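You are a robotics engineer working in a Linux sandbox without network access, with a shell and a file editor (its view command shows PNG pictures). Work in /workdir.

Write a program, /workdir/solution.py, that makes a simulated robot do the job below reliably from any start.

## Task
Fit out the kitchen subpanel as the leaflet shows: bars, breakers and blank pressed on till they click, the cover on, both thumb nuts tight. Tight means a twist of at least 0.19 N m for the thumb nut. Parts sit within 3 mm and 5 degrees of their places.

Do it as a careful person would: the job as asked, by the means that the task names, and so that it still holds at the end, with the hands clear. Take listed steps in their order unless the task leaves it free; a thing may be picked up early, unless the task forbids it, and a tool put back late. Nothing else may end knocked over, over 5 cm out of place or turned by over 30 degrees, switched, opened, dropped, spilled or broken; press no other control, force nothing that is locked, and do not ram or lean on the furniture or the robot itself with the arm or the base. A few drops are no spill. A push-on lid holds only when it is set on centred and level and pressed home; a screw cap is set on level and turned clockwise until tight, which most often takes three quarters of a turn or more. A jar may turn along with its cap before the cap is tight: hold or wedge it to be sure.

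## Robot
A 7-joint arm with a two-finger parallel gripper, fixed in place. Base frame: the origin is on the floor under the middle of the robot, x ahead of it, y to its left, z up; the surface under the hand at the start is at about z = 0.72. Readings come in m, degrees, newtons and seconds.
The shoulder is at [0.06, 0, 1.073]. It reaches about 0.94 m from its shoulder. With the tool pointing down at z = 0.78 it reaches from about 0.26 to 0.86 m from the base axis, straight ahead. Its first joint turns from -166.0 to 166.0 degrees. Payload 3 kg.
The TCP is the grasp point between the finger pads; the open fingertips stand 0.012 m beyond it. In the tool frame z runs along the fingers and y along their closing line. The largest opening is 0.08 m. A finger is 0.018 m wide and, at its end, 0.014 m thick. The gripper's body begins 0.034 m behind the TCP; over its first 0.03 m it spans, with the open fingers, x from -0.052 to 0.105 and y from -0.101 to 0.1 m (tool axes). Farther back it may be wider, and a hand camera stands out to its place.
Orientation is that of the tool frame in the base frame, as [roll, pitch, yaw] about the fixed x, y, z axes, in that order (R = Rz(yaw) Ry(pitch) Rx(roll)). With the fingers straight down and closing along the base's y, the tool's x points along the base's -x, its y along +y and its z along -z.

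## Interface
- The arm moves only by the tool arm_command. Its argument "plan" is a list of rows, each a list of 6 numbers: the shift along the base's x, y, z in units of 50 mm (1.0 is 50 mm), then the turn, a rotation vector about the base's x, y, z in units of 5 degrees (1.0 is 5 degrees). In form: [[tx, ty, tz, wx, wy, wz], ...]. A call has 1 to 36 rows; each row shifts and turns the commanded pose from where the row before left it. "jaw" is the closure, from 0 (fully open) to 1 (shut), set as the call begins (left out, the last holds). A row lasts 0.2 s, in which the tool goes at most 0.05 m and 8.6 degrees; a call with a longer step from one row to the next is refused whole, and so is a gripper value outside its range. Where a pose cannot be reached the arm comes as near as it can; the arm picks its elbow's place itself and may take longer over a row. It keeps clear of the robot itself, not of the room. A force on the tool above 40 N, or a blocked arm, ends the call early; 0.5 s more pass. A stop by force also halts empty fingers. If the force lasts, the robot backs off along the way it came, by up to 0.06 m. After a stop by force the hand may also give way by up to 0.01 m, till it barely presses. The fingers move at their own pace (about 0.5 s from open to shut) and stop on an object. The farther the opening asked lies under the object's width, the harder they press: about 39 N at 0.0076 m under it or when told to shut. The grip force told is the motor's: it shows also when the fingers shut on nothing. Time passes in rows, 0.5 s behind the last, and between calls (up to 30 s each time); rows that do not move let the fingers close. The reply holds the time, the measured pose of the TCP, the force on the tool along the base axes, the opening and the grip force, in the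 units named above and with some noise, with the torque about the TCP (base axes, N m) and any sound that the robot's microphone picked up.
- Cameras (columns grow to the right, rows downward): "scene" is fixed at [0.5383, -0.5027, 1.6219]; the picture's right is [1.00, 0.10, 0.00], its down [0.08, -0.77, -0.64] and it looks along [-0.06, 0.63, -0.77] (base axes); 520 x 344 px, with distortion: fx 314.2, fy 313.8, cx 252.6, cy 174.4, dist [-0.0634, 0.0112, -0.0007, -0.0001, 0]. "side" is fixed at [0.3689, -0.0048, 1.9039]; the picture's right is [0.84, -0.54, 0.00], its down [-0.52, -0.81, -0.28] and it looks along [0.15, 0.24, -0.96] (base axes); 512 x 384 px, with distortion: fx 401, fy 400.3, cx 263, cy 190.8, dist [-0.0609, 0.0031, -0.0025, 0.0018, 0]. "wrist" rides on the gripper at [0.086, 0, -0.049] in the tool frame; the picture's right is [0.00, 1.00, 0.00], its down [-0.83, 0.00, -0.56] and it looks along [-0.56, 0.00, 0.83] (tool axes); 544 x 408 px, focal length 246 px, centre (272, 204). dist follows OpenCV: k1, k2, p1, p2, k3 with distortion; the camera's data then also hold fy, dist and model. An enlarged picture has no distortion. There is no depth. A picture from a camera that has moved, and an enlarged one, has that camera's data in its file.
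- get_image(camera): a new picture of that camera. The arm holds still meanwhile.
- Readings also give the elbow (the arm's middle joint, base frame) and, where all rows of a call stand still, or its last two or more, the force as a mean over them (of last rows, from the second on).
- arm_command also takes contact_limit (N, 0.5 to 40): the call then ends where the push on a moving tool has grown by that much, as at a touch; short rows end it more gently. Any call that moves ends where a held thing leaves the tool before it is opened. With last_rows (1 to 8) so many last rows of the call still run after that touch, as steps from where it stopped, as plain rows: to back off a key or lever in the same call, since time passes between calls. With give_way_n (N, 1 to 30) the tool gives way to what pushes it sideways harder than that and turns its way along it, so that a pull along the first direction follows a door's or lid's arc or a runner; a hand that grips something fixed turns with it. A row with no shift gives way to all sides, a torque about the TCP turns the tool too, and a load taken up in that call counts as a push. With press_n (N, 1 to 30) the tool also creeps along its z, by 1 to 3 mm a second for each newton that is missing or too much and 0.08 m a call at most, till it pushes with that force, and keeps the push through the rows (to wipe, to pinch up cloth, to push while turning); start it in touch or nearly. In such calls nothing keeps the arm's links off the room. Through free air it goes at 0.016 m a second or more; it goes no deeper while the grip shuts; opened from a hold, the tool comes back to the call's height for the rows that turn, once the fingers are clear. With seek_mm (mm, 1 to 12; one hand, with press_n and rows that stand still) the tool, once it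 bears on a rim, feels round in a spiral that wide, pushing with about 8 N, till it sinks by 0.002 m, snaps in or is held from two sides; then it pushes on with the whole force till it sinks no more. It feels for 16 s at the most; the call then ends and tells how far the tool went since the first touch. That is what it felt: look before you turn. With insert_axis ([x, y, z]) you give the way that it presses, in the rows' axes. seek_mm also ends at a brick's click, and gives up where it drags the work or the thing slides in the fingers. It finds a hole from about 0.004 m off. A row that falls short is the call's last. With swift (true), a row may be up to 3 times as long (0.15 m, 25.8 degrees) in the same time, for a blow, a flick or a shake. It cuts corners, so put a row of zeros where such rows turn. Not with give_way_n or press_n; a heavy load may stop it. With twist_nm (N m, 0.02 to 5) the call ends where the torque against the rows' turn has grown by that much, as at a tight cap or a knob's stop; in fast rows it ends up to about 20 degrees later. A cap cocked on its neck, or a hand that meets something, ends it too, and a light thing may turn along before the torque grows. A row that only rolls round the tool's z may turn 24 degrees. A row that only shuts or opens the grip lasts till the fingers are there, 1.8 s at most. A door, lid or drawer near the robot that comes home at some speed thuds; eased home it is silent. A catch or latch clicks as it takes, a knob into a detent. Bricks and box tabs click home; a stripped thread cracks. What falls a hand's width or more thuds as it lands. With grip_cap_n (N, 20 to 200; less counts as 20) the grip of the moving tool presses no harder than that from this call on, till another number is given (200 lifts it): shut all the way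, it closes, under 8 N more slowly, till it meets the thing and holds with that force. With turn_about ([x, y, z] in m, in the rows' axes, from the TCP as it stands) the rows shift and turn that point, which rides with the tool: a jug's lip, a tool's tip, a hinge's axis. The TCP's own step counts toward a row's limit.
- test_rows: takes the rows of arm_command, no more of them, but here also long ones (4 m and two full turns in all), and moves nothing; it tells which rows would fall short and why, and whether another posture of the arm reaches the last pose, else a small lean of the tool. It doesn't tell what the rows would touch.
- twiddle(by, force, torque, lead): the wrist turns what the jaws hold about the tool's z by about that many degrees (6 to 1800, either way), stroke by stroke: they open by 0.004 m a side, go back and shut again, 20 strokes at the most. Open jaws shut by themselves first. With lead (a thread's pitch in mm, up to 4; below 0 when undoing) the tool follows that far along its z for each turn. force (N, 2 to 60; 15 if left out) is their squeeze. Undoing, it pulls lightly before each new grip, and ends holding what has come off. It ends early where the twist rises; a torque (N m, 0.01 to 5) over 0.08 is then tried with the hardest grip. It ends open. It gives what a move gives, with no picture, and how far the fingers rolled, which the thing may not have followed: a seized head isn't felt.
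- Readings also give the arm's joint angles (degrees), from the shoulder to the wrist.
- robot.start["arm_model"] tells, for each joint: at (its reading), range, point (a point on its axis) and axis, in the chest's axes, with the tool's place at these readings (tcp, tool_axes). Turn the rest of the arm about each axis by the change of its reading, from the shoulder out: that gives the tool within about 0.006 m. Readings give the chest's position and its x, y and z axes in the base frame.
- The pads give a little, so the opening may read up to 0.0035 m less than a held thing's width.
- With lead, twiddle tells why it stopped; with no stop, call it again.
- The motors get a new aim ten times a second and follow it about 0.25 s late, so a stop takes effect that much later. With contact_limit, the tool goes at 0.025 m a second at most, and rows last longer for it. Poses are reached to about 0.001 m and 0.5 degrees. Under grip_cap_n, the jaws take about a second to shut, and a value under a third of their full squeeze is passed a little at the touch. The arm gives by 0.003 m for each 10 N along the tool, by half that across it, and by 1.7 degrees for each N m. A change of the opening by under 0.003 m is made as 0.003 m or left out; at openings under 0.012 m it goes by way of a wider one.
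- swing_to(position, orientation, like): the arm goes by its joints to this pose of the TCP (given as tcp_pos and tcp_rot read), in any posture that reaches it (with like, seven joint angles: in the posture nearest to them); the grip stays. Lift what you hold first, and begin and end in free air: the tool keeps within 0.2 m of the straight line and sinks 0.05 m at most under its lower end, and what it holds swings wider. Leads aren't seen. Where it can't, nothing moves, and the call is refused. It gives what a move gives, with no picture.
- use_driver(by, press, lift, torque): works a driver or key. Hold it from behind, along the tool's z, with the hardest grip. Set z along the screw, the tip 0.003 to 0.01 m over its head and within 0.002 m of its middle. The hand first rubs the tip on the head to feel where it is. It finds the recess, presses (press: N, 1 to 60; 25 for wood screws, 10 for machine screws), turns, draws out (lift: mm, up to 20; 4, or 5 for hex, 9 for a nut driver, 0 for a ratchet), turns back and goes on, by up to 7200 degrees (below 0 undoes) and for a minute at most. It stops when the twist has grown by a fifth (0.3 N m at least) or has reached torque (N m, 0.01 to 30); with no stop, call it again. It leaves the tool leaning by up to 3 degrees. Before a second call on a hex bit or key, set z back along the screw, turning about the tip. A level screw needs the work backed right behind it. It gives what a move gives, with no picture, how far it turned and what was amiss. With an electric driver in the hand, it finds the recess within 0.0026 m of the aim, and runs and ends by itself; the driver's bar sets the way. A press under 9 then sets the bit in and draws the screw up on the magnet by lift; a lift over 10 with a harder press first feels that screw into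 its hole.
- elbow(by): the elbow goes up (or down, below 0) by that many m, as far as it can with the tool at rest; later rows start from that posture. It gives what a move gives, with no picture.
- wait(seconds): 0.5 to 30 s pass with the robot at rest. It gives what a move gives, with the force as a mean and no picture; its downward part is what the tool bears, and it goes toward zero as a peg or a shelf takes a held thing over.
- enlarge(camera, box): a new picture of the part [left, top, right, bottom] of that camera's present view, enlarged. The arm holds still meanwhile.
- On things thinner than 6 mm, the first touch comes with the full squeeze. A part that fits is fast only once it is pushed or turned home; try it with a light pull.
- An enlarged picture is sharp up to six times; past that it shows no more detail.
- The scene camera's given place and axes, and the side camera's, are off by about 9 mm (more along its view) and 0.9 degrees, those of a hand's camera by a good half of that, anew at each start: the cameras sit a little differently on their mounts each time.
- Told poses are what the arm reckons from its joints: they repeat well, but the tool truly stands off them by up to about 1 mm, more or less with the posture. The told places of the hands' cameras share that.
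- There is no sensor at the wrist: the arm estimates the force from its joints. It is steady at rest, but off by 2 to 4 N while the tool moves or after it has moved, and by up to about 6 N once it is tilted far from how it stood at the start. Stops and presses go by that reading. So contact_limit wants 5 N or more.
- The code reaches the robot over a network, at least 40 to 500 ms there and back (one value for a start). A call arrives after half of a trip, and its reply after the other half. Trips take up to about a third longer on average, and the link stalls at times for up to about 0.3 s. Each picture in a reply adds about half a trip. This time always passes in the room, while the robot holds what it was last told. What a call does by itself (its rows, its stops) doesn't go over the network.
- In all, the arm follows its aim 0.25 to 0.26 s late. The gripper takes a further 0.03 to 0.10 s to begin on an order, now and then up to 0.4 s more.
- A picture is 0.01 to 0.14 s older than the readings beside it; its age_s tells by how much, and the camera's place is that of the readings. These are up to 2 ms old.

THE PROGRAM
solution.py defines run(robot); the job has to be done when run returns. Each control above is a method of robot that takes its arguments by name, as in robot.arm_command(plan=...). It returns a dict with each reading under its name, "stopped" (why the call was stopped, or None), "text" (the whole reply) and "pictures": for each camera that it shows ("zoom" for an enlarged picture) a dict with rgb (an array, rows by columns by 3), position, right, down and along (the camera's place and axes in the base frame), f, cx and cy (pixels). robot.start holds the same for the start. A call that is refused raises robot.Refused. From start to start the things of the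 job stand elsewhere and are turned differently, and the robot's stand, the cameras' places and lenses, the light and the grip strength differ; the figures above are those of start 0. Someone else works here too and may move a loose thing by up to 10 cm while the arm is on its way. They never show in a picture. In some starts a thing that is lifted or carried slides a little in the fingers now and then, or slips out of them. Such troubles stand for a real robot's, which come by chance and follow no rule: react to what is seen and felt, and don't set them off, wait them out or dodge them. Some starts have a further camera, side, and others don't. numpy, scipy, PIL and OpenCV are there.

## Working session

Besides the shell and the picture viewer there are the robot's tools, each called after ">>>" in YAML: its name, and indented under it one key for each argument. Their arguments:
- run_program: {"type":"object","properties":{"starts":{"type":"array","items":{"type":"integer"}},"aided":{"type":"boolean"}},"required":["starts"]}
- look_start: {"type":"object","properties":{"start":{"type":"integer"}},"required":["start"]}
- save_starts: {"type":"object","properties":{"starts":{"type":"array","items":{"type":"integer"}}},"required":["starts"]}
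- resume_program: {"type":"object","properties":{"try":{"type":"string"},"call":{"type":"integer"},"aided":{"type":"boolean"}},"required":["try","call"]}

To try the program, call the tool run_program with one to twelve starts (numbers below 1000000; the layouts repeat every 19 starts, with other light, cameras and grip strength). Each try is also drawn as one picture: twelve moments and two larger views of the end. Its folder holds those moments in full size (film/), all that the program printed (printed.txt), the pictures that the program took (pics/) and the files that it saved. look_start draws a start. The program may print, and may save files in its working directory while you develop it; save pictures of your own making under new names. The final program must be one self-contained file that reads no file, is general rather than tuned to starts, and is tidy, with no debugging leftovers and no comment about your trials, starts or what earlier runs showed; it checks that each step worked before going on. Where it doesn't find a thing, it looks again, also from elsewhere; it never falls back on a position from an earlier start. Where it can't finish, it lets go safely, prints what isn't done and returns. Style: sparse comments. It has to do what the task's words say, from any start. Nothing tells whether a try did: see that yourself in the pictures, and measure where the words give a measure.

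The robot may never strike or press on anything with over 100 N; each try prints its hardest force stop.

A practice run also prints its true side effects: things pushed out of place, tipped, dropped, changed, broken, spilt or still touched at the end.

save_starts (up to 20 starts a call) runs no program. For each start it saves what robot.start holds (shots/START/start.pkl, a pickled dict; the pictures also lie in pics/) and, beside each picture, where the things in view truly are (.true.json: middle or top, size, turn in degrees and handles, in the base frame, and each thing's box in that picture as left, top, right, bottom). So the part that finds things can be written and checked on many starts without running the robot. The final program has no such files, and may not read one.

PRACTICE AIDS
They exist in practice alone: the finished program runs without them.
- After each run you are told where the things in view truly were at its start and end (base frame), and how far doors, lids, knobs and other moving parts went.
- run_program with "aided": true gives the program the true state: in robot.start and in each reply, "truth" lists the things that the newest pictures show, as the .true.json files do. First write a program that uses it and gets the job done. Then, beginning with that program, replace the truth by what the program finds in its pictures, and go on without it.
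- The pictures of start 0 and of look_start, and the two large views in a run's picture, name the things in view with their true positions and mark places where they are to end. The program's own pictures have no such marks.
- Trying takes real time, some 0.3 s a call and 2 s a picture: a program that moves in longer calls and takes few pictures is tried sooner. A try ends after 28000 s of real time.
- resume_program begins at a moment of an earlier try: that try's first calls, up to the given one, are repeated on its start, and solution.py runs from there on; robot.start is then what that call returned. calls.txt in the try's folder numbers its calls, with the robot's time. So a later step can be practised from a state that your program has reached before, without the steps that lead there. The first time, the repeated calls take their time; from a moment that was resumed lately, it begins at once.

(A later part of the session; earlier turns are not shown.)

```bash
cd /workdir && cat src/h_grips.py src/i_hand.py
```

```text
# ---------------------------------------------------------------- ways to hold the parts

class Grip:
    """The tool's pose in a part's frame, the part's width between the pads, and how little the grip is liked."""

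    def __init__(self, pose, width, cost, final):
        self.pose, self.width, self.cost, self.final = pose, width * MM, cost, final
        self.gap = min(OPEN, self.width + 13 * MM)
        self.lay = self.rank = self.path = self.push = None


def suiting(grips, rest, slant=0.2, headroom=4 * MM):
    """The grips with which the hand keeps off the bench when the part lies like this."""
    rows = np.reshape([rest[2] @ grip.pose for grip in grips], (-1, 4))
    closing = abs(rows[:, 1])
    palm = (rows[:, :3] @ PALM.corners.T).min(1, initial=1) + rows[:, 3]
    tips = (np.c_[rows[:, 0], -closing, rows[:, 2]] @ FINGER.corners.T).min(1, initial=1) + rows[:, 3]
    tips -= closing * np.array([grip.gap for grip in grips]) / 2
    return list(itertools.compress(grips, (closing < slant) & (rows[:, 2] < -0.15) & (tips > 1.4 * MM) & (palm > headroom)))


def pinch(point, closing, back, width, cost=0.0, final=False):
    """The hand at point (mm) with its wrist toward back, both ways round."""
    return [Grip(frame(np.c_[np.cross(back, y), y, -back], np.array(point) * MM), width, cost, final)
            for y in (closing, -closing)]


def leaning(up, toward, degrees):
    return up * np.cos(np.radians(degrees)) + toward * np.sin(np.radians(degrees))


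def fingertip(degrees):
    """How far (mm) a leaning finger reaches below the TCP."""
    return 12 * np.cos(np.radians(degrees)) + 9.5 * abs(np.sin(np.radians(degrees)))


def breaker_grips(kind):
    half, grips = kind.shape.hi[0] / MM, []
    grips += pinch((0, 0, 59.2), EY, EZ, 44, final=True)
    for s in (1, -1):
        for a in (22, 36, 46, 54, 62, 70, 77, 90):
            for x, cost in ((half - 7, 0), (half + 1, 12))[:1 + (a > 60)]:
                grips += pinch((s * x, 0, 47 + fingertip(a)), EY, leaning(EZ, s * EX, a), 44, cost + abs(a - 60) / 6)
        for a, (y, top), (depth, cost) in itertools.product((0, -18, 18, -35, 35), ((14, 60), (33, 45.4), (-33, 45.4)),
                                                            ((19, 5), (11, 14))):
            y = y if top == 60 else np.sign(y) * (23.5 + fingertip(90 - abs(a)) * (a * y > 0) + (9.5 + abs(a) / 5) * (a * y <= 0))
            grips += pinch((s * (half - depth + fingertip(a)), y, top / 2), EZ, leaning(s * EX, EY, a), top, cost + abs(a) / 4)
        for a, z in itertools.product((0, -16, 16), (22, 11)):
            grips += pinch((s * (half - 17 + fingertip(a)), 0, z), EY, leaning(s * EX, EZ, a), 75.6, 40 + abs(a) / 4 - z / 4)
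    for a in (0, -20, 20, -38, 38):
        grips += pinch((0, 0, 55), EX, leaning(EZ, EY, a), 2 * half, 5 + abs(a) / 4)
    return grips


def bar_grips():
    grips = []
    for x, a in itertools.product((0, -22, 22, -42, 42), (0, -20, 20, -36, 36)):
        cost = abs(x) / 4 + abs(a) / 4
        grips += pinch((x, 0, 12 + fingertip(a)), EY, leaning(EZ, EX, a), 11.6, cost, x == a == 0)
        for grip in pinch((x, fingertip(a) - 5, 10.5), EZ, leaning(EY, EX, a), 21.5, cost):
            grip.pose = shift(z=10.5 * MM) @ spin(EX, -9.6) @ shift(z=-10.5 * MM) @ grip.pose
            grips.append(grip)
    return grips


def nut_grips():
    grips = []
    for yaw, (a, low) in itertools.product(range(0, 180, 15), ((0, 7), (0, 10), (-22, 4), (22, 4), (-38, 2), (38, 2))):
        side, closing = apply(spin(EZ, yaw), [EX, EY])
        back = leaning(EZ, side, a)
        point = side * 3 * back.dot(side) + EZ * (low + fingertip(a))
        grips += pinch(point, closing, back, 26, low + abs(a) / 4 + (yaw % 45 > 0), a == 0)
    return grips


def blank_grips():
    grips = []
    for a, (low, cost) in itertools.product((0, -20, 20, -36, 36), ((9, 0), (15, 8))):
        grips += pinch((a / 7, 0, low + fingertip(a)), EY, leaning(EZ, EX, a), 33.4, cost + abs(a) / 4, a == 0)
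        grips += pinch((0, 0, low + fingertip(a)), EX, leaning(EZ, EY, a), 9.8, cost + abs(a) / 4)
    return grips


def cover_grips():
    return [grip for x, y, a in itertools.product((0, -16, 16), (-50, 50), (0, -15, 15, -30, 30))
            for grip in pinch((x, y, 27), EY, leaning(EZ, EX, a), 10, abs(x) / 2 + abs(a) / 4, True)]


def roll_path(along, flip):
    """Tool poses, in the frame of a lying bar, by which one pad's edge rolls it onto its base."""
    rest, edge, gap = GROUND_BAR.rests[1], 4.5, ROLL_GAP
    hinge = shift(along, apply(rest, [0, -7.75 * MM, 9 * MM])[1] + 9 * MM)
    a = np.radians(np.arange(0, 51, 5))
    arc = [(-2.6 - edge, 16.0), (-1.3 - edge, 15.8)]
    arc += list(zip(15.5 * np.sin(a) - edge * np.cos(a), 15.5 * np.cos(a) + edge * np.sin(a)))
    arc += [(11.5, 13.5), (14, 14.5), (17, 16)]
    hand = spin(EX, 8) @ shift(0, -gap / 2, 12 * MM) @ spin(EZ, flip) @ DOWN
    return [inv(rest) @ hinge @ shift(0, y * MM, (z - 2.3) * MM) @ hand for y, z in arc]


ROLL_GAP = 23 * MM
ROLLS = []
for offset, turn in itertools.product((0, -18, 18, -32, 32), (0, 180)):
    ROLLS.append(Grip(roll_path(offset * MM, turn)[7], 23, abs(offset) / 2, False))
    ROLLS[-1].path = roll_path(offset * MM, turn)


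@functools.cache
def grips_at(kind, rest):
    """The grips that can be taken on a part in one of its rests."""
    makers = {NUT: nut_grips, BLANK: blank_grips, COVER: cover_grips, GROUND_BAR: bar_grips, NEUTRAL_BAR: bar_grips}
    if not hasattr(kind, 'grips'):
        kind.grips = makers[kind]() if kind in makers else breaker_grips(kind)
    return sorted(suiting(kind.grips, kind.rests[rest]), key=lambda grip: grip.cost)


@functools.cache
def awkward_grips_at(kind, rest):
    """Askew and shallow grips that do for getting a part out of a tight place."""
    shape, grips = kind.bulk, []
    pad = np.array([(x, 0, z) for x in np.linspace(-7.5, 7.5, 6) for z in np.linspace(-6.5, 10.5, 7)]) * MM
    for grip in grips_at(kind, rest):
        if (kind.rests[rest] @ grip.pose)[2, 2] > -0.9 or (kind is NUT and grip.cost > 7) or grip.gap == OPEN:
            continue
        for x, up, pitch, roll in itertools.product((0, -6, 6), (0, 3, 6), (0, -5, 5, -9, 9, -14, 14), (0, -9, 9)):
            pose = grip.pose @ shift(x * MM, 0, -up * MM) @ spin(EY, pitch) @ spin(EX, roll)
            overlap = min((shape.depth(apply(pose, pad + [0, 0, s * grip.width * np.sin(np.radians(roll)) / 2])) < 0).sum()
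                          for s in (1, -1))
            other = Grip(pose, grip.width / MM, 40 - overlap + abs(roll) + abs(pitch) / 3 + abs(x), False)
            if overlap >= 9 and suiting([other], kind.rests[rest]) and all(
                    body.distance(apply(inv(T), shape.cloud), MM) >= MM for body, T in fingers(pose, grip.width + 7 * MM)):
                grips.append(other)
    return sorted(grips, key=lambda grip: grip.cost)


def lays(kind, middle):
    """Ways to set a part down, as (rank, risk, pose): in a rest, or swayed so little that it drops into it."""
    lifts = (0, 8, 16, 24, 32) if kind in BARS + (BLANK,) else (0,)
    for (i, rest), axis in itertools.product(enumerate(kind.rests + kind.odd_rests), (EX, -EX, EY, -EY)):
        rank = min(i, len(kind.rests)) + (rest[2, 2] < -0.9)
        poses = [kind.grounded(spin(axis, sway) @ rest) for sway in range(0, 60, 5)]
        rises = np.diff([apply(T, middle)[2] for T in poses]) > 0
        for (k, T), lift in itertools.product(enumerate(poses[:9]), lifts):
            if k == 0 or rises[:k + 2].all():
                yield rank, 2.5 * k + lift, raised(T, lift * MM)


def pinches_round(points, closing, steps):
    """The grips, closing along an axis, whose pads meet enough of a part's surface points (mm)."""
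    for angle in range(0, 360, 10):
        back = apply(spin(closing, angle), EX if closing is EZ else EZ)
        across = np.cross(back, closing)
        x, y, z = ((points - points.mean(0)) @ np.c_[across, closing, back]).T
        for u, w in itertools.product(np.arange(-5, 6) * steps[0], np.arange(-1, 11) * steps[1]):
            swept, held = y[(abs(x - u) < 11) & (z > w - 13.5)], y[(abs(x - u) < 9.5) & (abs(z - w + 2) < 10)]
            if len(held) and z.max() < w + 30 and np.ptp(swept) < min(np.ptp(held) + 3, 66):
                touch = min((held < held.min() + 0.7).sum(), (held > held.max() - 0.7).sum())
                if touch >= 10:
                    point = points.mean(0) + u * across + w * back + (held.min() + held.max()) / 2 * closing
                    yield from pinch(point, closing, back, np.ptp(held), np.hypot(u, w) / 3 + 200 / touch)


def rolled(grip, degrees):
    """A grip with the hand rolled aside; the part comes straight as the fingers close."""
    other = Grip(grip.pose @ shift(z=-abs(degrees) / 6 * MM) @ spin(EX, degrees), grip.width / MM, grip.cost + abs(degrees), False)
    other.rank, other.lay = grip.rank, grip.lay
    return other


def shoves(thing, panel):
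    """Strokes of the shut fingers that push a part along the level, each told as a grip."""
    kind, cloud = thing.kind, apply(thing.pose, thing.kind.shape.cloud)
    length = thing.pose[:3, np.argmax(kind.shape.hi - kind.shape.lo)]
    yaws = [heading(v) + quarter for v in (length, panel[:, 0]) for quarter in range(0, 360, 90)]
    heights = cloud[:, 2].min() + 3 * MM, min(cloud[:, 2].min() + 20 * MM, cloud[:, 2].max() - 6 * MM)
    for way, yaw, tilt, z, aside in itertools.product(yaws[:4], yaws, (0, -18, 18), heights, (0, -0.3, 0.3)):
        ahead, across = apply(spin(EZ, way), [EX, EY])
        middle = thing.centre + aside * np.ptp(cloud @ across) * across
        T = shift(*middle[:2], z + (fingertip(tilt) * MM)) @ spin(EZ, yaw) @ spin(EY, tilt) @ DOWN
        behind = (cloud - middle)[abs((cloud - middle) @ across) < 0.02] @ ahead
        tip = (apply(T, box(10, 16, (-8, 12)).corners) - middle) @ ahead
        T = shift(*ahead * (behind.min() - tip.max() - 2 * MM)) @ T
        for distance in (0.03, 0.055):
            shove = Grip(inv(thing.pose) @ T, 0, 30 * abs(aside) + abs(tilt) / 6 + abs(wrap(way - yaw, 180)) / 10, False)
            shove.gap, shove.push = SHUT, ahead * distance
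            yield shove


def slips_over(thing, grip):
    """Whether the open fingers get past a part's overhangs as they come down."""
    cloud = apply(thing.pose, thing.kind.shape.cloud)
    return all(finger.distance(apply(inv(T), cloud), MM) >= MM for height in range(0, 32, 4)
               for finger, T in fingers(backed(thing.pose @ grip.pose, height * MM), grip.gap))


@functools.cache
def any_grips(kind):
    """Grips from all sides, for a part that lies anyhow. Each knows the best way in which it can set the part down."""
    points = np.array([p for solid in kind.shape.solids for p, _ in solid.surface(2 * MM)]) / MM
    steps = (6, 5) if kind in BREAKERS else (8, 2) if kind in BARS else (2.5, 2)
    closings = (EX, EZ) if kind is NUT else (EX, EY, EZ)
    left = cover_grips() if kind is COVER else [grip for axis in closings for grip in pinches_round(points, axis, steps)]
    grips = []
    for rank, risk, lay in sorted(lays(kind, points.mean(0) * MM), key=lambda lay: lay[:2]):
        fitting = set(suiting(left, lay, 0.7 if kind in BARS and rank and kind.lowest(lay) > MM else 0.05, 8.5 * MM))
        for grip, turn in itertools.product([grip for grip in left if grip in fitting], range(0, 180, 30 if kind is NUT else 180)):
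            cost = grip.cost + 60 * rank + risk + np.degrees(np.arccos(-(lay @ grip.pose)[2, 2].clip(-1, 1))) / 8
            grips.append(Grip(spin(EZ, turn) @ grip.pose, grip.width / MM, cost, False))
            grips[-1].rank, grips[-1].lay, grips[-1].gap = rank, lay @ spin(EZ, -turn), grip.width + 10 * MM
        left = [grip for grip in left if grip not in fitting]
    return sorted(grips, key=lambda grip: grip.cost)


# ---------------------------------------------------------------- picking up and setting down

LIFT = 55 * MM


class Handler(Looker):
    """Takes parts, stands them up and sets them down."""

    def usable(self, pose, grips, obstacles, count=6, margin=3 * MM):
        """Some grips that the hand can take on a part at pose, best first."""
        tools = [pose @ grip.pose for grip in grips]
        if not tools:
            return []
        postures, reached = self.linkage.solve(tools + [backed(T, LIFT) for T in tools])
        joints, found = self.linkage.forward(postures)[1], []
        costs = [grip.cost + 12 * self.let_downs[grip] for grip in grips] + 1.5 * self.linkage.strain(postures[:len(grips)])
        for i in sorted(np.flatnonzero(reached.reshape(2, -1).all(0)), key=lambda i: costs[i]):
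            room = self.room_for(obstacles, tools[i], grips[i].gap, joints[i], margin)
            if room >= margin:
                found.append((costs[i] - 1.5 * room / MM, i))
                if len(found) >= count:
                    break
        return [grips[i] for _, i in sorted(found)]

    @staticmethod
    def room_for(obstacles, tool, gap, joints, least):
        room = min(12 * MM, obstacles.arm_room(joints))
        ways = (raised, backed) if abs(tool[2, 1]) > 0.03 else (raised,)
        for T in [tool] + [way(tool, height) for way in ways for height in (LIFT / 2, LIFT)]:
            if room >= least:
                room = min(room, obstacles.hand_room(T, gap, 12 * MM))
        return room

    def at_seat(self, kind, grips, seats):
        """The grips with which a part can be brought to one of its seats, each with that seat."""
        pairs = list(itertools.product(grips, seats))
        tools = [seat @ grip.pose for grip, seat in pairs]
        postures, reached = self.linkage.solve(tools + [raised(T, 0.1) for T in tools])
        strain = abs(postures[:len(pairs), 6] - self.linkage.easy[6].mean())
        return {pairs[i][0]: pairs[i][1] for i in np.argsort(-strain) if reached.reshape(2, -1).all(0)[i]}

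    def onward(self, kind, rest, seats):
        """The grips that bring a part in this rest a step nearer to its seat."""
        if rest == 0:
            return list(self.at_seat(kind, [grip for grip in grips_at(kind, 0) if grip.final], seats))
        if kind in BARS:
            return ROLLS
        return [grip for grip in grips_at(kind, rest) if grip in grips_at(kind, 0)]

    def free_spot(self, thing, grip, lay, then=None, shun=None):
        """A pose on the bench at which the part can be set down, and taken again by one of the grips then."""
        kind, obstacles = thing.kind, self.obstacles(thing)
        shape = kind.bulk
        local = np.array([(x, y, 0) for x in np.arange(-0.6, 0.61, 0.025) for y in np.arange(-0.18, 0.45, 0.025)])
        grid = apply(self.panel, local)
        space = cKDTree(obstacles.points[:, :2]).query(grid[:, :2])[0]
        reach = np.linalg.norm((grid - self.linkage.shoulder)[:, :2], axis=1)
        edge = np.minimum(local[:, :2] - BENCH[0], BENCH[1] - local[:, :2]).min(1)
        way = np.linspace(apply(inv(self.panel), thing.centre), local, 20)
        over_panel = (abs(way[..., :2]) < PANEL.shape.hi[:2]).all(2).mean(0)
        costs = 3 * (shape.radius + 0.07 - space).clip(0) + 0.5 * abs(reach - 0.58) + 1.5 * (0.14 - edge).clip(0)
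        costs += 0.3 * np.linalg.norm(grid - thing.centre, axis=1) + 0.5 * np.sqrt(over_panel)
        keep = (space > (shape.hi - shape.lo)[:2].min() / 2 + 0.012) & (reach > 0.33) & (reach < 0.78)
        for place in self.bad_spots:
            costs += 0.3 * (np.linalg.norm(grid - place, axis=1) < 0.09)
        if shun is not None:
            keep &= np.linalg.norm(grid - shun, axis=1) > 0.16 + shape.radius
        places = []
        for i in np.argsort(costs):
            if keep[i] and len(places) < 60 and all(np.linalg.norm(grid[i] - p) > 0.04 for p in places):
                places.append(grid[i])
        for group in (places[:4], places[4:20], places[20:]):
            poses = [shift(*p) @ spin(EZ, yaw) @ centred(kind, lay) for p in group for yaw in range(0, 360, 20)]
            poses = [T for T in poses if self.is_on_bench(shape, T) and obstacles.room(shape, T, 0.014) >= 0.014]
            if not poses:
                continue
            postures, reached = self.linkage.solve([T @ grip.pose for T in poses])
            joints = self.linkage.forward(postures)[1]
            strain = (abs(postures - self.linkage.easy.mean(1)) / np.ptp(self.linkage.easy, axis=1))[:, 3:].max(1)
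            for i in np.argsort(strain):
                if (reached[i] and self.room_for(obstacles, poses[i] @ grip.pose, grip.gap, joints[i], 8 * MM) >= 8 * MM
                        and self.usable(poses[i], [grip], obstacles, 1)
                        and (then is None or self.usable(poses[i], then, obstacles, 1, 9 * MM))):
                    return poses[i]
        return None

    def is_on_bench(self, shape, T):
        corners = apply(inv(self.panel) @ T, shape.corners)[:, :2]
        return (corners > BENCH[0] + 0.02).all() and (corners < BENCH[1] - 0.02).all()

    def grips_on(self, thing):
        return self.any_grips_on(thing) if thing.astray else grips_at(thing.kind, thing.rest)

    def any_grips_on(self, thing):
        return suiting(any_grips(thing.kind), raised(thing.pose, -self.ground), 0.65)

    def way_to_move(self, thing, grips, rest, **wishes):
        for grip in self.usable(thing.pose, grips, self.obstacles(thing))[:4]:
            spot = self.free_spot(thing, grip, thing.kind.rests[rest], **wishes)
            if spot is not None:
                return thing, grip, spot
        return None

    def way_back(self, thing, grips):
        """A move that brings a part onto the open bench, as nearly upright as can be."""
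        kind = thing.kind
        grips = self.usable(thing.pose, grips, self.obstacles(thing), 24, 2 * MM)
        for grip in [grip for grip in grips if slips_over(thing, grip)][:12]:
            better = [other for other in suiting(any_grips(kind), grip.lay) if other.rank < grip.rank]
            then = better[:40] if better and grip.rank >= len(kind.rests) else None
            spot = self.free_spot(thing, grip, grip.lay, then)
            if spot is not None:
                return thing, grip, spot
        return None

    def next_move(self, thing, seats):
        """What to do next for a part, as (part, grip, where to set it down or None); None if nothing can be done."""
        if thing.astray:
            return self.way_back(thing, self.any_grips_on(thing))
        kind, rest = thing.kind, thing.rest
        onward = self.onward(kind, rest, seats)
        if rest == 0 or kind in BARS:
            grips = self.usable(thing.pose, onward, self.obstacles(thing), margin=(4 if rest else 3) * MM)
            move = (thing, grips[0], None) if grips else None
        else:
            move = self.way_to_move(thing, onward, 0, then=self.onward(kind, 0, seats))
        return move or self.way_to_move(thing, grips_at(kind, rest), rest, then=onward)

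    def awkward_move(self, thing, seats):
        kind, rest = thing.kind, thing.rest
        move = not thing.astray and self.way_to_move(thing, awkward_grips_at(kind, rest), rest, then=self.onward(kind, rest, seats))
        if move:
            return move
        grips = self.any_grips_on(thing)
        steep = [grip for grip in grips if (thing.pose @ grip.pose)[2, 2] < -0.85]
        steep = [rolled(grip, angle) for grip in steep[::len(steep) // 250 + 1] for angle in (-7, 7, -13, 13)]
        return self.way_back(thing, steep + ([] if thing.astray else grips))

    def way_to_push(self, thing, _):
        """A shove that takes a part to where it can be gripped, or else away from the panel's wall."""
        shape, obstacles, grips = thing.kind.bulk, self.obstacles(thing), self.grips_on(thing)[:200]
        tight = min(obstacles.room(shape, thing.pose, 2 * MM), 2 * MM) - MM
        every, worths = list(shoves(thing, self.panel)), {}
        for push in {tuple(shove.push) for shove in every}:
            poses = [shift(*np.multiply(push, share)) @ thing.pose for share in (0.3, 0.65, 1)]
            if self.is_on_bench(shape, poses[-1]) and all(obstacles.room(shape, T, 2 * MM) >= tight for T in poses):
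                off_wall = abs((abs(apply(inv(self.panel) @ poses[-1], shape.centre)) - PANEL.shape.hi)[:2].max())
                worths[push] = off_wall + bool(self.usable(poses[-1], grips, obstacles, 1, 5 * MM))
        for push in sorted(worths, key=worths.get, reverse=True):
            for shove in self.usable(thing.pose, [shove for shove in every if tuple(shove.push) == push], obstacles, 12, 1.5 * MM):
                if self.usable(shift(*push) @ thing.pose, [shove], obstacles, 1, 1.5 * MM):
                    return thing, shove, None
        return None

    def way_to_clear(self, thing, _):
        """A move that takes a neighbour out of the way."""
        loose = [t for t in self.things if t.kind in STOCK and not (t.fitted or t.astray) and t is not thing]
        loose.sort(key=lambda t: np.linalg.norm(t.centre - thing.centre) - t.kind.shape.radius)
        grips = self.grips_on(thing)[:400]

        def free_without(others):
            return self.usable(thing.pose, grips, self.obstacles(thing, *others), 1)

        for count in range(1, 6):
            if free_without(loose[:count]):
                for other in loose[:count]:
                    if not free_without([t for t in loose[:count] if t is not other]):
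                        move = (self.way_to_move(other, grips_at(other.kind, other.rest), other.rest, shun=thing.centre)
                                or self.way_to_move(other, awkward_grips_at(other.kind, other.rest), other.rest, shun=thing.centre))
                        if move:
                            return move
        return None

    def hover(self, thing, grip):
        """Goes over a part and, unless it is hidden from there, makes sure that it has not moved."""
        self.let_downs[grip] += 1
        self.arm.jaws(grip.gap)
        self.travel(backed(thing.pose @ grip.pose, LIFT))
        view = self.view()
        boxed_in = thing.kind in BARS and self.over_panel(thing.centre)
        if self.share_shown(view, thing) > (0.2 if thing.kind is COVER else 0.45) and not boxed_in:
            ground = None if thing.astray else self.ground
            score, T = settle([view], thing.kind, thing.pose, self.bodies(thing), ground, (3, 1.5, 1, 0.6))
            if score < 0.55 or apart(T, thing.pose)[0] > 5 * MM:
                raise Trouble(f'the {thing.kind.name} is not where it was')
            thing.pose = raised(T, max(0.0, self.ground - 0.5 * MM - thing.kind.lowest(T)))
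        self.recheck(view, thing)
        if not self.usable(thing.pose, [grip], self.obstacles(thing), margin=MM):
            raise Trouble(f'something is in the way of the {thing.kind.name}')

    def descend(self, goal):
        """A touch just short of the goal is taken for the bench."""
        arm = self.arm
        arm.follow([backed(goal, LIFT - 5 * MM)])
        if arm.feel(goal, 9, 2.5 * MM):
            if arm.tool[2, 3] > goal[2, 3] + 2.5 * MM:
                arm.follow([backed(goal, LIFT)])
                raise Trouble('the hand met something')
            arm.follow([backed(goal, max(0.0, arm.tool[2, 3] - goal[2, 3]) + MM)])

    def take(self, thing, grip):
        arm = self.arm
        self.hover(thing, grip)
        self.descend(thing.pose @ grip.pose)
        arm.jaws(SHUT)
        if abs(arm.gap + 1.5 * MM - grip.width) > 3.5 * MM:
            arm.jaws(grip.gap)
            arm.follow([backed(arm.aim, LIFT)], stride=0.01)
            raise Trouble(f'the {thing.kind.name} was not gripped')
        self.held, self.in_hand, self.width = thing, inv(arm.aim) @ thing.pose, arm.gap
        self.grip, self.lay = grip, thing.kind.rests[thing.rest] if grip.lay is None else grip.lay
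        self.let_downs.clear()
        arm.follow([raised(arm.aim, 8 * MM), raised(arm.aim, LIFT)], stride=0.02)
        self.check_hold()

    def check_hold(self):
        if self.arm.gap < self.width - 3 * MM:
            raise Trouble(f'the {self.held.kind.name} slipped out')

    def look_at_hand(self, *also):
        """Measures how the part sits in the fingers. Gives the view."""
        arm, kind, shape = self.arm, self.held.kind, self.held.kind.shape
        self.check_hold()
        view = self.view(np.vstack([apply(arm.tool @ self.in_hand, shape.corners * 1.1), *also]))
        loose = np.r_[np.array([5, 0.5, 5]) * MM, np.radians([1.5, 10, 15 if kind is NUT else 1.5])]
        slides = itertools.product((0, -6, 6), (0, 6), (0, -12, 12))
        if kind is BLANK:  # black in black fingers: only its slide along them can be told
            loose[[0, 4]], slides = (0.4 * MM, np.radians(0.5)), [(0, z, 0) for z in (0, 3, 6, 9)]
        best, enough = (None, 0), 0.88 if kind is BLANK else 0.92 if kind is NUT else 0.72
        for x, z, a in slides:
            guess = arm.tool @ shift(x * MM, 0, z * MM) @ spin(EY, a) @ self.in_hand
            found = fit_part([view], kind, guess, loose, (3, 2, 1, 0.6), self.bodies(), arm.tool[:3, :3])
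            best = max(best, found, key=lambda f: f[1])
            if best[1] > enough:
                break
        if best[1] > 0.4:
            self.in_hand = inv(arm.tool) @ best[0]
        self.agreement = best[1]
        return view

    def let_go(self, gap, lift=LIFT):
        arm = self.arm
        if self.held:
            self.held.pose, self.held = arm.tool @ self.in_hand, None
        arm.jaws(gap)
        arm.follow([raised(arm.aim, z * MM) for z in (4, 8, 12, 20)] + [raised(arm.aim, lift)], stride=0.02)

    def set_down(self, spot):
        arm, thing = self.arm, self.held
        self.travel(raised(spot @ inv(self.in_hand), 0.04))
        if thing.kind not in BARS:
            self.recheck(self.look_at_hand())
        goal = spot @ inv(self.in_hand)
        arm.follow([raised(goal, 0.03)])
        if not arm.feel(raised(goal, 4 * MM), 7, 5 * MM):
            arm.follow([raised(goal, -1.2 * MM)], stride=0.0015, contact_limit=6)
        self.check_hold()
        if arm.tool[2, 3] > goal[2, 3] + 9 * MM:
            arm.follow([raised(arm.aim, LIFT)])
            self.bad_spots.append(apply(spot, thing.kind.shape.centre))
            raise Trouble('the spot is not free')
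        self.let_go(self.grip.gap)
        thing.pose, thing.confirmed = spot, False

    def shove(self, thing, grip):
        arm, start = self.arm, thing.pose @ grip.pose
        self.hover(thing, grip)
        self.descend(start)
        arm.follow([shift(*grip.push) @ start], stride=0.005, contact_limit=12)
        thing.pose, thing.confirmed = shift(*(arm.tool - start)[:2, 3]) @ thing.pose, False
        arm.follow([shift(*-3 * MM * unit(grip.push)) @ arm.aim, raised(arm.aim, LIFT)], stride=0.015)

    def roll(self, thing, grip):
        """Rolls a lying bar onto its base: one pad's edge presses on the base's side, the other pad backs it up."""
        arm = self.arm
        self.hover(thing, grip)
        arm.jaws(ROLL_GAP)
        path = [thing.pose @ T for T in grip.path]
        self.descend(raised(path[0], 6 * MM))
        arm.follow(path[:1], stride=0.002, rest=1)
        arm.follow(path[1:], rest=1)
        arm.jaws(ROLL_GAP + 10 * MM)
        arm.follow([raised(arm.aim, LIFT)], stride=0.015)
        thing.pose = thing.pose @ inv(thing.kind.rests[1]) @ shift(y=4 * MM)
```

```bash
cd /workdir && cat src/j_job.py src/z_run.py; cat x_slip.py x_cfg.py x_trace.py x_all.py
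```

```text
# ---------------------------------------------------------------- the job

def slot(number):
    return shift((number - 5) * PITCH * MM, 0, (BED + 1.5) * MM)


STEPS = [(GROUND_BAR, shift(0, -PINS * MM, (FLOOR + 0.5) * MM)), (NEUTRAL_BAR, shift(0, PINS * MM, (FLOOR + 0.5) * MM)),
         (DOUBLE, slot(1.5)), (RED_BREAKER, slot(3)), (BLUE_BREAKER, slot(4)),
         (YELLOW_BREAKER, slot(6)), (YELLOW_BREAKER, slot(7)), (RED_BREAKER, slot(8)), (BLUE_BREAKER, slot(9)),
         (COVER, shift(z=LEDGE * MM)),
         (NUT, shift(-STUD * MM, 0, (LEDGE + SHEET) * MM)), (NUT, shift(STUD * MM, 0, (LEDGE + SHEET) * MM)),
         (BLANK, shift(z=(LEDGE + SHEET - 4) * MM))]
CROWN = Shape(STUDS + [Solid(apply(seat, solid.corners) / MM) for kind, seat in STEPS if kind in BREAKERS
                       for solid in kind.shape.solids[1:]], [circle(x, 0, 79.8, 2.1) for x in (-STUD, STUD)], step=1.2)
THREAD, HIGH_GRIP, LOW_GRIP, NUT_GAP = 6.3 * MM, 24.7 * MM, 17.5 * MM, 32 * MM
TIGHT = 0.19


class Fitter(Handler):
    """Fits the parts into the panel."""

    current = None

    def get_bearings(self):
        far = self.find_panel()
        self.take_stock(far + self.survey(*WIDE_SURVEY), 0.55)
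        if self.lacking():
            self.take_stock(self.survey(*CLOSE_SURVEY), 0.52)

    def plan(self, kind, seats):
        """The next move for a part of this kind. It is looked at closely before anything roundabout is done for it."""
        self.search(kind)
        loose = [t for t in self.things if t.astray or t in self.loose(kind)]
        loose.sort(key=lambda t: (not t.astray, t is not self.current, t.rest > 0))
        for way in (self.next_move, self.awkward_move, self.way_to_clear, self.way_to_push):
            for thing in loose:
                move = way(thing, seats)
                if move:
                    return move
            for thing in loose:
                if not thing.confirmed:
                    self.inspect(thing)
                    return self.plan(kind, seats)
        for thing in loose:
            thing.confirmed = False
        raise Trouble(f'the {kind.name} cannot be got at')

    def fetch(self, kind, seats):
        """Takes a part upright, regripping it as needed. Gives the seat that it can be brought to."""
        seen = None
        for _ in range(24):
            thing, grip, spot = self.plan(kind, seats)
            self.current = thing
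            if thing is not seen and not thing.astray:
                seen = thing if self.inspect(thing) else None
                continue
            seen, thing.confirmed = None, False
            if grip.push is not None:
                self.shove(thing, grip)
            elif spot is not None:
                self.take(thing, grip)
                self.set_down(spot)
            elif thing.rest:
                self.roll(thing, grip)
            else:
                self.take(thing, grip)
                return inv(self.panel) @ self.at_seat(kind, [grip], seats)[grip]
        raise Trouble(f'the {kind.name} would not stand up')

    def sight(self, seat):
        """The tool pose that brings the held part to its seat, from one picture of both."""
        kind = self.held.kind
        inside = kind in BARS + BREAKERS
        view = self.look_at_hand(apply(self.panel @ seat, (box(70, 60, 1) if inside else box(40, 30, 1)).corners))
        others = [(t.kind.bulk, t.pose) for t in self.things if t.fitted and (inside or t.kind not in BREAKERS)]
        others.append((kind.shape, self.arm.tool @ self.in_hand))
        panel, agreement = fit([view], PANEL.shape if inside else CROWN, self.panel, slack(2, 0.2, 0.01, 0.2), (2, 1.2, 0.8, 0.6), others)
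        self.local = panel if agreement > (0.5 if inside else 0.65) else self.panel
        self.panel_agreement = agreement
        sag = inv(self.arm.tool) @ self.arm.aim if kind is COVER else UPRIGHT
        return self.local @ seat @ inv(self.in_hand) @ sag

    def lower_to(self, seat, high, low, aside=UPRIGHT):
        """Brings the held part down where there is room beside its seat, and then onto it."""
        arm, beside = self.arm, aside @ seat
        self.travel(raised(self.panel @ beside @ inv(self.in_hand), high))
        goal = self.sight(beside)
        path = [raised(goal, high), raised(goal, low)]
        if self.held.kind in BARS:
            path.append(raised(self.local @ seat @ inv(self.in_hand), low))
        if arm.follow(path, contact_limit=8):
            raise Trouble(f'the {self.held.kind.name} met something over its place')
        goal = self.sight(seat)
        arm.follow([raised(goal, low)], rest=1)
        arm.follow([raised(goal, -4 * MM)], stride=0.0015, contact_limit=6)
        self.check_hold()

    def height_over(self, seat):
        return (self.arm.tool @ self.in_hand)[2, 3] - (self.panel @ seat)[2, 3]

    def press_till_click(self, snaps):
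        arm = self.arm
        for force in (12, 20, 26, 30):
            if arm.snaps == snaps:
                arm.press(force)
        arm.follow([arm.tool])
        return arm.snaps > snaps

    def leave(self, seat):
        thing = self.held
        self.let_go(self.width + (4.5 if thing.kind in BARS else 8) * MM, 0.08)
        thing.pose, thing.fitted = self.panel @ seat, True

    def snap_in(self, seat):
        arm, kind, snaps = self.arm, self.held.kind, self.arm.snaps
        if kind in BARS:
            self.lower_to(seat, 0.078, 0.019, shift(y=-13 * MM - seat[1, 3]))
        elif kind in BREAKERS:
            self.lower_to(seat, 0.078, 0.013, shift(2.5 * MM))
        else:
            self.lower_to(seat, 0.04, 0.017)
        if arm.snaps == snaps and self.height_over(seat) > 4 * MM:
            arm.press(12, seek_mm=4)
        if not self.press_till_click(snaps):
            raise Trouble(f'the {kind.name} did not click')
        self.leave(seat)

    def lay_on(self, seat):
        """Lowers the cover over the breakers and the studs."""
        for feel in (False, True, True):
            self.lower_to(seat, 0.05, 0.022)
            if feel and self.height_over(seat) > 2.5 * MM:
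                self.arm.press(10, seek_mm=4)
            self.look_at_hand()
            corners = apply(inv(self.panel @ seat) @ self.arm.tool @ self.in_hand, rectangle(STUD * MM, 0.05, 0))
            if corners[:, 2].max() < 4.5 * MM:
                return self.leave(seat)
            self.arm.follow([raised(self.arm.tool, 0.003), raised(self.arm.tool, 0.035)], stride=0.008)
        raise Trouble('the cover does not go on')

    def over_stud(self, seat):
        """The tool's pose at the foot of a stud, with the fingers beside the breakers and room to turn."""
        hands = [self.panel @ shift(*seat[:3, 3]) @ spin(EZ, yaw) @ DOWN for yaw in (0, 180)]
        postures, reached = self.linkage.solve([raised(T, 0.03) @ spin(EZ, a) for T in hands for a in (-45, 45)])
        costs = self.linkage.strain(postures) + 100 * ~reached + abs(postures[:, 6] - self.linkage.easy[6].mean()) / 10
        return hands[costs.reshape(2, 2).sum(1).argmin()]

    def start_nut(self, seat):
        """Sets the nut on the tip of its stud and gives it a first turn."""
        arm, thing = self.arm, self.held
        yaw = heading((inv(self.panel) @ self.over_stud(seat))[:3, 1]) + 15 - heading(self.in_hand[1])
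        start = shift(*seat[:3, 3] + THREAD * EZ) @ spin(EZ, yaw)
        self.lower_to(start, 0.035, 0.02)
        for feel in (True, True, False):
            self.look_at_hand()
            if self.height_over(start) < (1.8 if feel else 2.3) * MM:
                break
            if not feel:
                raise Trouble('the nut does not find its stud')
            arm.press(8, seek_mm=4)
            arm.follow([arm.tool])
        arm.follow([raised(arm.aim, -1.5 * MM) @ spin(EZ, 30)])
        self.held, thing.pose, thing.fitted = None, self.panel @ seat, True

    def screw_down(self, seat):
        arm, hand = self.arm, self.local @ inv(self.panel) @ self.over_stud(seat)
        if np.linalg.norm((arm.tool - hand)[:3, 3]) > 0.04:
            arm.jaws(NUT_GAP)
            self.travel(raised(hand, 0.07))
        try:
            self.run_down(hand)
            self.tighten(hand)
        finally:
            arm.follow([raised(arm.aim, 0.02), raised(hand, 0.09)], gap=NUT_GAP, stride=0.02)

    def nut_height(self, hand):
        """How far the nut on this stud still stands over the cover."""
        arm, foot = self.arm, hand @ DOWN
        arm.follow([raised(hand, HIGH_GRIP)], gap=NUT_GAP, roll=20)
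        view = self.view(apply(foot, box(22, 22, (-4, 26)).corners))
        T, agreement = max((fit_part([view], NUT, raised(foot, z * MM), slack(1, 5, 0.3, 10), (3, 2, 1, 0.6))
                            for z in (0, 3, 6)), key=lambda f: f[1])
        if agreement < 0.6:
            self.forget(self.occupant(inv(self.panel) @ foot))
            raise Trouble('the nut is not on its stud')
        return T[2, 3] - foot[2, 3]

    def run_down(self, hand):
        """Spins the nut down by quarter turns, with the fingertips above the breakers."""
        arm, high, before = self.arm, raised(hand, HIGH_GRIP), np.inf
        for _ in range(6):
            height = self.nut_height(hand)
            if height < (0.6 if before - height > 0.3 * MM else 1.3) * MM:
                return
            for _ in range(int(min(4 * height / MM + 1, 14))):
                arm.follow([high @ spin(EZ, -45)], gap=NUT_GAP, roll=20)
                if arm.follow([high @ spin(EZ, 45)], gap=SHUT, roll=12) or arm.gap < 0.02:
                    break
            before = height
        raise Trouble('the nut does not run down')

    def stroke(self, hand, gap):
        """A short turn with the fingers deep beside the nut. Gives the twists and the openings along it."""
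        arm, low, readings = self.arm, raised(hand, LOW_GRIP), []
        arm.follow([low @ spin(EZ, -20)], gap=NUT_GAP, stride=0.005)
        arm.jaws(gap)
        for yaw in range(-16, 21, 4):
            arm.follow([low @ spin(EZ, yaw)])
            readings.append((arm.reply['wrist_torque'][2], arm.gap))
        return np.transpose(readings)

    def tighten(self, hand):
        """The nut is tight when the wrist feels it and the pads ride over its corners."""
        idle, signs = self.stroke(hand, NUT_GAP)[0].mean(), 0
        for _ in range(16):
            twists, gaps = self.stroke(hand, SHUT)
            felt, rise = np.sort(twists)[-3:].mean() - idle, (gaps - np.minimum.accumulate(gaps)).max()
            signs += felt > TIGHT + (0.06 if rise > 0.5 * MM else 0.25)
            if signs == 2:
                return
        raise Trouble('the nut does not get tight')

    def occupant(self, seat):
        place = (self.panel @ seat)[:3, 3]
        return next((t for t in self.things if t.fitted and np.linalg.norm(t.pose[:3, 3] - place) < 3 * MM
                     and t.kind is not COVER), None)

    def clear_sides(self, seat):
        """Moves off the small parts that could not be got at with the cover on."""
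        self.search(COVER)
        for thing in [t for t in self.loose(NUT) + self.loose(BLANK) if not t.astray]:
            covered = Obstacles(self.bodies(thing) + [(COVER.bulk, self.panel @ seat), (STAND, UPRIGHT)], self.panel)
            grips = grips_at(thing.kind, thing.rest)
            if thing in self.things and not self.usable(thing.pose, grips, covered, 1, 5 * MM) and self.inspect(thing):
                wishes = dict(rest=thing.rest, then=[grip for grip in grips if grip.final or thing.rest])
                move = (self.way_to_move(thing, grips, **wishes)
                        or self.way_to_move(thing, awkward_grips_at(thing.kind, thing.rest), **wishes))
                if move:
                    self.take(*move[:2])
                    self.set_down(move[2])

    def press_home(self):
        """Presses on again what has been heard to pop off."""
        arm, covered = self.arm, any(t.kind is COVER and t.fitted for t in self.things)
        kinds = BREAKERS + (BLANK,) + (() if covered else BARS)
        for thing in sorted(self.things, key=lambda t: np.linalg.norm(t.centre - arm.tool[:3, 3])):
            if arm.pops and thing.fitted and thing.kind in kinds:
                grips = [grip for grip in grips_at(thing.kind, 0) if grip.final]
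                for grip in list(self.at_seat(thing.kind, grips, [thing.pose]))[-1:]:
                    goal = raised(thing.pose @ grip.pose, 5 * MM * (thing.kind in BREAKERS))
                    arm.jaws(grip.width + 8 * MM)
                    self.travel(raised(goal, LIFT))
                    self.descend(goal)
                    arm.jaws(SHUT)
                    arm.pops -= self.press_till_click(arm.snaps)
                    self.let_go(grip.width + 8 * MM)
        arm.pops = 0

    def install(self, kind, seat):
        if kind is COVER:
            self.clear_sides(seat)
        if not (kind is NUT and self.occupant(seat)):
            put = {COVER: self.lay_on, NUT: self.start_nut}.get(kind, self.snap_in)
            put(self.fetch(kind, self.ways_in(kind, seat)))
        if kind is NUT:
            self.screw_down(seat)

    def ways_in(self, kind, seat):
        return [self.panel @ seat @ spin(EZ, yaw) for yaw in range(0, 360, 180 if kind in BARS else max(kind.period, 90))]

    def recover(self):
        """Gets the hand free and empty after a trouble."""
        arm, thing = self.arm, self.held
        if self.panel is None:
            return
        if thing and arm.gap < self.width - 3 * MM:
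            thing.pose, self.held = arm.tool @ self.in_hand, None
            self.forget(thing)
            self.dropped.add(thing.kind)
        low = self.ground + (0.17 if self.held else 0.12) - arm.tool[2, 3]
        if low > 0:
            arm.follow([raised(arm.aim, low)], stride=0.02)
        if self.held:
            spot = self.free_spot(thing, self.grip, self.lay)
            if spot is None:
                raise Trouble(f'there is no room to set the {thing.kind.name} down')
            self.set_down(spot)

    def persist(self, action, *args, attempts=12):
        """Does something, clearing up and trying again after each trouble."""
        for attempt in range(attempts):
            try:
                if attempt:
                    self.recover()
                return action(*args)
            except Exception as trouble:
                last = str(trouble)
                print(f'Trouble: {last}.')
        raise Trouble(last)

    def carry_out(self, kind, seat):
        self.persist(self.install, kind, seat)
        self.persist(self.press_home)

    def stand_back(self):
        """Sets down what is still held and takes the hand clear."""
        arm = self.arm
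        with contextlib.suppress(Trouble):
            self.persist(self.recover, attempts=4)
        with contextlib.suppress(Trouble):
            self.persist(lambda: self.travel(self.linkage.forward(self.overhead(arm.q))[0][0]), attempts=3)


def run(robot):
    fitter, done = Fitter(robot), 0
    try:
        fitter.persist(fitter.get_bearings, attempts=3)
        for kind, seat in STEPS:
            fitter.carry_out(kind, seat)
            done += 1
    except Trouble as trouble:
        print(f'Giving up: {trouble}. Not fitted: {", ".join(kind.name for kind, _ in STEPS[done:])}.')
    else:
        print('The subpanel is fitted out.')
    if fitter.panel is not None:
        fitter.stand_back()

_lt=Fitter.lower_to
def lt(j,seat,high,low,aside=0.0):
    a=j.arm; kind=j.held.kind
    if not hasattr(j,'rng'): j.rng=np.random.default_rng(int(abs(j.panel[:2,3]).sum()*1e6)+SEED); j.inj=collections.Counter()
    rng=j.rng
    if j.inj[j.count]<REPEAT.get(kind.name.split()[-1],0) and rng.random()<CHANCE:
        j.inj[j.count]+=1
        mode=rng.choice(['high','low','off'],p=[.35,.2,.45]); goal=j.panel@seat@inv(j.in_hand); T=raised(goal,high); d=np.zeros(3)
        if mode=='off':
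            for _ in range(20):
                d=np.array([rng.uniform(-.09,.09),rng.uniform(-.06,.06),.02+(.045 if kind in (NUT,BLANK) else 0)*rng.random()]); U=shift(*j.panel[:3,:3]@d)@T; q,ok=j.linkage.solve(U)
                if ok[0] and j.leeway(j.obstacles(),U,j.linkage.forward(q)[1][0],.012)>=.012: T=U; break
        j.travel(T)
        if mode=='low': a.follow([raised(goal,low+rng.uniform(0,.02))],contact_limit=8)
        j.check_hold()
        note('INJECT',kind.name,mode,(d*1e3).round(),f'n{a.robot.n}')
        a.jaws(min(.08,j.width+.008)); a.follow([raised(a.aim,.025)],rest=1); a.jaws(0); j.check_hold()
        note('  still held')
    return _lt(j,seat,high,low,aside)
Fitter.lower_to=lt
_ps=Fitter.persist
Fitter.persist=lambda j,action,*a,attempts=8:_ps(j,action,*a,attempts=attempts)
_se=Looker.search
def se(j,kind):
    try: return _se(j,kind)
    except Trouble as e:
        if 'not to be found' in str(e):
            j.nf=getattr(j,'nf',0)+1
            if j.nf>=2: note('GIVE UP'); raise SystemExit
        raise
Looker.search=se
_r2=run
def run(robot):
    try: _r2(robot)
    except SystemExit: pass

SEED,CHANCE,REPEAT=1,1.0,{'bar':2}
STEPS[:]=STEPS[:2]
trace(Looker,'inspect',lambda j,r,t:f'{r} {where(j,t)}')
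trace(Looker,'forget',lambda j,r,t:f'{where(j,t)}')
trace(Handler,'take',lambda j,r,t,g:f'tilt {np.degrees(np.arccos(-j.arm.tool[2,2])):.0f} w {g.width*1e3:.1f} gap {j.arm.gap*1e3:.1f} grip {j.arm.reply["grip_force"]} F {j.arm.force[2]}')
trace(Handler,'set_down',lambda j,r,s:f'tilt {np.degrees(np.arccos(-j.arm.tool[2,2])):.0f} ag {getattr(j,"agreement",0):.2f} inhand {tw(j.in_hand@j.grip.pose)}')
trace(Handler,'roll',lambda j,r,t,g:'done')
trace(Fitter,'sight',lambda j,r,s:f'hand {j.agreement:.2f} {tw(j.in_hand@j.grip.pose)} panel {j.panel_agreement:.2f} {tw(inv(j.panel)@j.local)[[0,1,5]]}')
trace(Fitter,'lower_to',lambda j,r,seat,*a:f'touch {j.height_over(seat)*1e3:.1f}')
trace(Arm,'press',lambda a,r,n:f'{n} z {a.tool[2,3]*1e3:.1f} F {a.force[2]} snaps {a.snaps} pops {a.pops}')
trace(Fitter,'nut_height',lambda j,r,h:f'{r*1e3:.1f}')
trace(Fitter,'stroke',lambda j,r,*a:f'{(r[0]*100).round().astype(int)} {(r[1]*1e4-240).round().astype(int)}')
trace(Mover,'route',lambda j,r,g:len(r[1])>1 and f'via {len(r[1])}')

import traceback
_persist=Fitter.persist
def persist(j,action,*a,**k):
    def act(*b):
        try: return action(*b)
        except Trouble as e: note('  !!',e,f'n{j.arm.robot.n}'); raise
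        except Exception: note('EXC',traceback.format_exc()); raise
    return _persist(j,act,*a,**k)
Fitter.persist=persist

_run=run
_gb=Fitter.get_bearings
def gb(j):
    _gb(j); note('stock',[where(j,t) for t in j.things],'lacking',[k.name for k in j.lacking()]); save(j,'0'); j.count=0
Fitter.get_bearings=gb
_co=Fitter.carry_out
def co(j,kind,seat):
    note(kind.name); _co(j,kind,seat); j.count+=1; save(j,str(j.count))
Fitter.carry_out=co
def run(robot):
    import resource
    _run(Counting(robot)); note('cpu',round(time.process_time()),'MB',resource.getrusage(0).ru_maxrss//1024)
```

```bash
cd /workdir && cat t_stock2.py t_n9.py replay.py; diff src_v5/d_seek.py src/d_seek.py; ls runs
```

```text
exec(open('/workdir/replay.py').read())
import sys
KINDS={k.name:k for k in list(STOCK)+[LEAFLET]}
class Fk:
    def __init__(s,n): s.start=pickle.load(open(f'shots/{n%19}/start.pkl','rb')); s.Refused=Exception
for run in sys.argv[1:]:
    s=int(run.split('start')[1]); L=pickle.load(open(f'runs/{run}/ck_0.pkl','rb')); get,ns=views_by_call(run,L['mount'],L['wood'])
    V=[get(n) for n in ns if n<=L['n']]; V=[v for v in V if abs(v.f-V[0].f)<1]
    j=Fitter(Fk(s)); j.panel=L['panel']; j.things=[Thing(KINDS[n],T) for n,T,f in L['things'] if 'bar' not in n and n not in ('blank','thumb nut')]; o=[]
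    truth=[(t['name'],np.array(t['centre'])) for f in glob.glob(f'shots/{s%19}/pics/*.true.json') for t in json.load(open(f))['things'] if 'centre' in t]
    for k in (GROUND_BAR,NEUTRAL_BAR):
        for _,T in seek(V,k,j.bodies(),j.ground,2,j.on_bench):
            sc,T=polish(showing(V,apply(T,k.shape.centre),j.bodies(),4) or V,k,T,j.bodies(),j.ground); c=apply(T,k.shape.centre)
            d,p=min([(np.linalg.norm((c-p)[:2]),p[2]) for m,p in truth if k.name in m]+[(9,0)])
            o.append(f'{k.name[:3]} {sc:.2f}'+(f'(off {d*1e3:.0f})' if d>.006 else '')+('(REST?)' if d<.03 and (p>.729)!=(T[2,2]>.9) else ''))
    print(run,' '.join(o),flush=True)
exec(open('/workdir/replay.py').read())
src=open('src/d_seek.py').read(); a=src.index('def likeness'); b=src.index('def anchors')
exec(src[a:b].replace('def likeness','def lk').replace("    weight = np.where(groups","    print('   ',groups,(total/(count+1e-6)).round(2),count.round(1))\n    weight = np.where(groups"))
D=pickle.load(open('runs/034_start9/col_gro.pkl','rb')); get,ks=views_by_call('034_start9',D['mount'],D['wood']); P=D['panel']; g=P[2,3]
T0=shift(.242,.44,g)@spin(EZ,-43); k=NEUTRAL_BAR
for n in (123,125):
    v=get(n); s,T=polish([v],k,T0,[],g); print(n,round(s,2),T[:3,3],T[2,:3].round(2),'like',lk([v],k,T,[],ground=g).round(2),holes_show([v],k,T,[]))
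    T=settle([v],k,T0,[],g,(2,1,.6)); print('  true',round(T[0],2),lk([v],k,T[1],[],ground=g).round(2))
    for s,U in seek([v],k,[],g,2): print('  seek',round(s,2),apply(inv(P),apply(U,k.shape.centre)),lk([v],k,U,[],ground=g))
exec(open('/workdir/devvis.py').read())
import rl
def picture(f):
    d=json.load(open(f[:-3]+'json')); d['rgb']=cv2.imread(f)[:,:,::-1].copy(); return d
def pics(run): return sorted((f for f in glob.glob(f'/workdir/runs/{run}/pics/*.png') if 'scene' not in f and 'side' not in f and '/000_' not in f),key=lambda f:int(f.split('/')[-1].split('_')[0]))
class Replay:
    class Refused(Exception): pass
    def __init__(s,run,start):
        s.start=pickle.load(open(f'/workdir/shots/{start}/start.pkl','rb')); s.L=rl.log(run); s.P=pics(run); s.n=0; s.k=0
    def __getattr__(s,name):
        def f(**a):
            s.n+=1; _,k,_,r,h=s.L[s.n]; assert k==name,(s.n,k,name)
            if k in('get_image','enlarge'): s.k+=1; return {'pictures':{'wrist' if k=='get_image' else 'zoom':picture(s.P[s.k-1])}}
            return dict(r,text='\n'.join(h))
        return f
def views_by_call(run,mount,wood):
    L=rl.log(run); P=iter(pics(run)); out={}; last=None
    for n in sorted(L):
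        _,k,_,r,h=L[n]
        if k in('get_image','enlarge'): out[n]=(next(P),last)
        else: last=r
    def get(n):
        f,r=out[n]; v=View(picture(f),frame(Rotation.from_euler('xyz',r['tcp_rot'],degrees=True).as_matrix(),r['tcp_pos']),r['finger_gap'],mount); v.maps=tone_maps(v.rgb,wood); return v
    return get,sorted(out)
59c59
<         halo = np.vstack([outer, (outer + np.roll(outer, 1, 0)) / 2]) + np.vstack([out, out]) * (4 * MM + 0.06 * shape.radius)
---
>         halo = np.vstack([outer, (outer + np.roll(outer, 1, 0)) / 2]) + np.vstack([out, out]) * ((7 if kind in BARS else 4) * MM + 0.06 * shape.radius)
65c65
<         mirrors[:len(shape.spots)] = (shape.tones == DULL) & (shape.normals @ T[2, :3] < 0.5)
---
>         mirrors[:len(shape.spots)] = shape.normals @ T[2, :3] < 0.5
74a75,76
>         if kind is NEUTRAL_BAR:
>             value -= 2.5 * (tones[index] == WOOD) * look_up(view, world[index] + offsets[:, None], GREY)[0]
153a156,171
> def holes_show(views, kind, T, others):
>     """How far the views speak for (up to 0.6) or against the dark holes of a bar at T."""
>     holes = [(x, 5.8 * s, 14, 0, s, 0) for x in np.arange(-4, 5) * 11 for s in (1, -1)] + [(x, 0, 0, 0, 0, -1) for x in (-40, 40)]
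>     points, normals = np.hsplit(np.array(holes, float), 2)
>     contrasts = [0.0] * 6
>     for view in views:
>         world = apply(T, points * MM)
>         shown = (unit(view.pose[:3, 3] - world) * (normals @ T[:3, :3].T)).sum(1) > 0.3
>         shown &= view.inside(view.project(world), 8) & ~view.blocked(world, others)
>         if shown.any():
>             uv = view.project(world[shown] + np.outer([0, -5.5, 5.5], T[:3, 0] * MM)[:, None])
>             hole, *beside = sample(view.smooth, uv).mean(2)
>             contrasts += list(ramp(hole / np.minimum(*beside), 1, 0.9) - 0.4)
>     return np.mean(contrasts)
> 
> 
167c185,186
<     score, T = max((settle(views, kind, U, others, ground, reaches) for U in guesses), key=lambda f: f[0])
---
>     score, T = max((settle(views, kind, U, others, ground, reaches) for U in guesses),
>                    key=lambda f: f[0] + (0.25 * holes_show(views, kind, f[1], others) if kind in BARS else 0))
194c213
<                 if not overlaps(kind, T, others):
---
>                 if allowed(apply(T, kind.shape.centre)) and not overlaps(kind, T, others):
002_start1
003_start0
004_start0
005_start0
006_start0
007_start10
007_start17
007_start3
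007_start7
008_start0
009_start0
009_start1
009_start2
009_start3
010_start10
010_start3
010_start4
010_start5
010_start6
010_start7
010_start8
010_start9
011_start11
011_start12
011_start13
011_start14
011_start15
011_start16
011_start17
011_start18
012_start0
013_start0
014_start0
015_start0
016_start0
017_start0
018_start0
019_start0
020_start0
021_start0
022_start0
023_start0
024_start0
025_start0
026_start0
027_start0
027_start1
027_start10
027_start11
027_start2
027_start3
027_start4
027_start5
027_start6
027_start7
027_start8
027_start9
028_start0
028_start10
028_start11
028_start12
028_start2
028_start3
028_start4
028_start5
028_start6
028_start7
028_start8
028_start9
029_start2
030_start13
030_start14
030_start15
030_start16
031_start13
031_start15
031_start17
031_start18
032_start1
032_start13
032_start14
032_start15
032_start16
032_start17
032_start18
032_start19
032_start22
032_start26
032_start29
033_start2
033_start3
033_start4
033_start5
033_start6
033_start7
034_start10
034_start11
034_start12
034_start14
034_start15
034_start16
034_start17
034_start18
034_start8
034_start9
```

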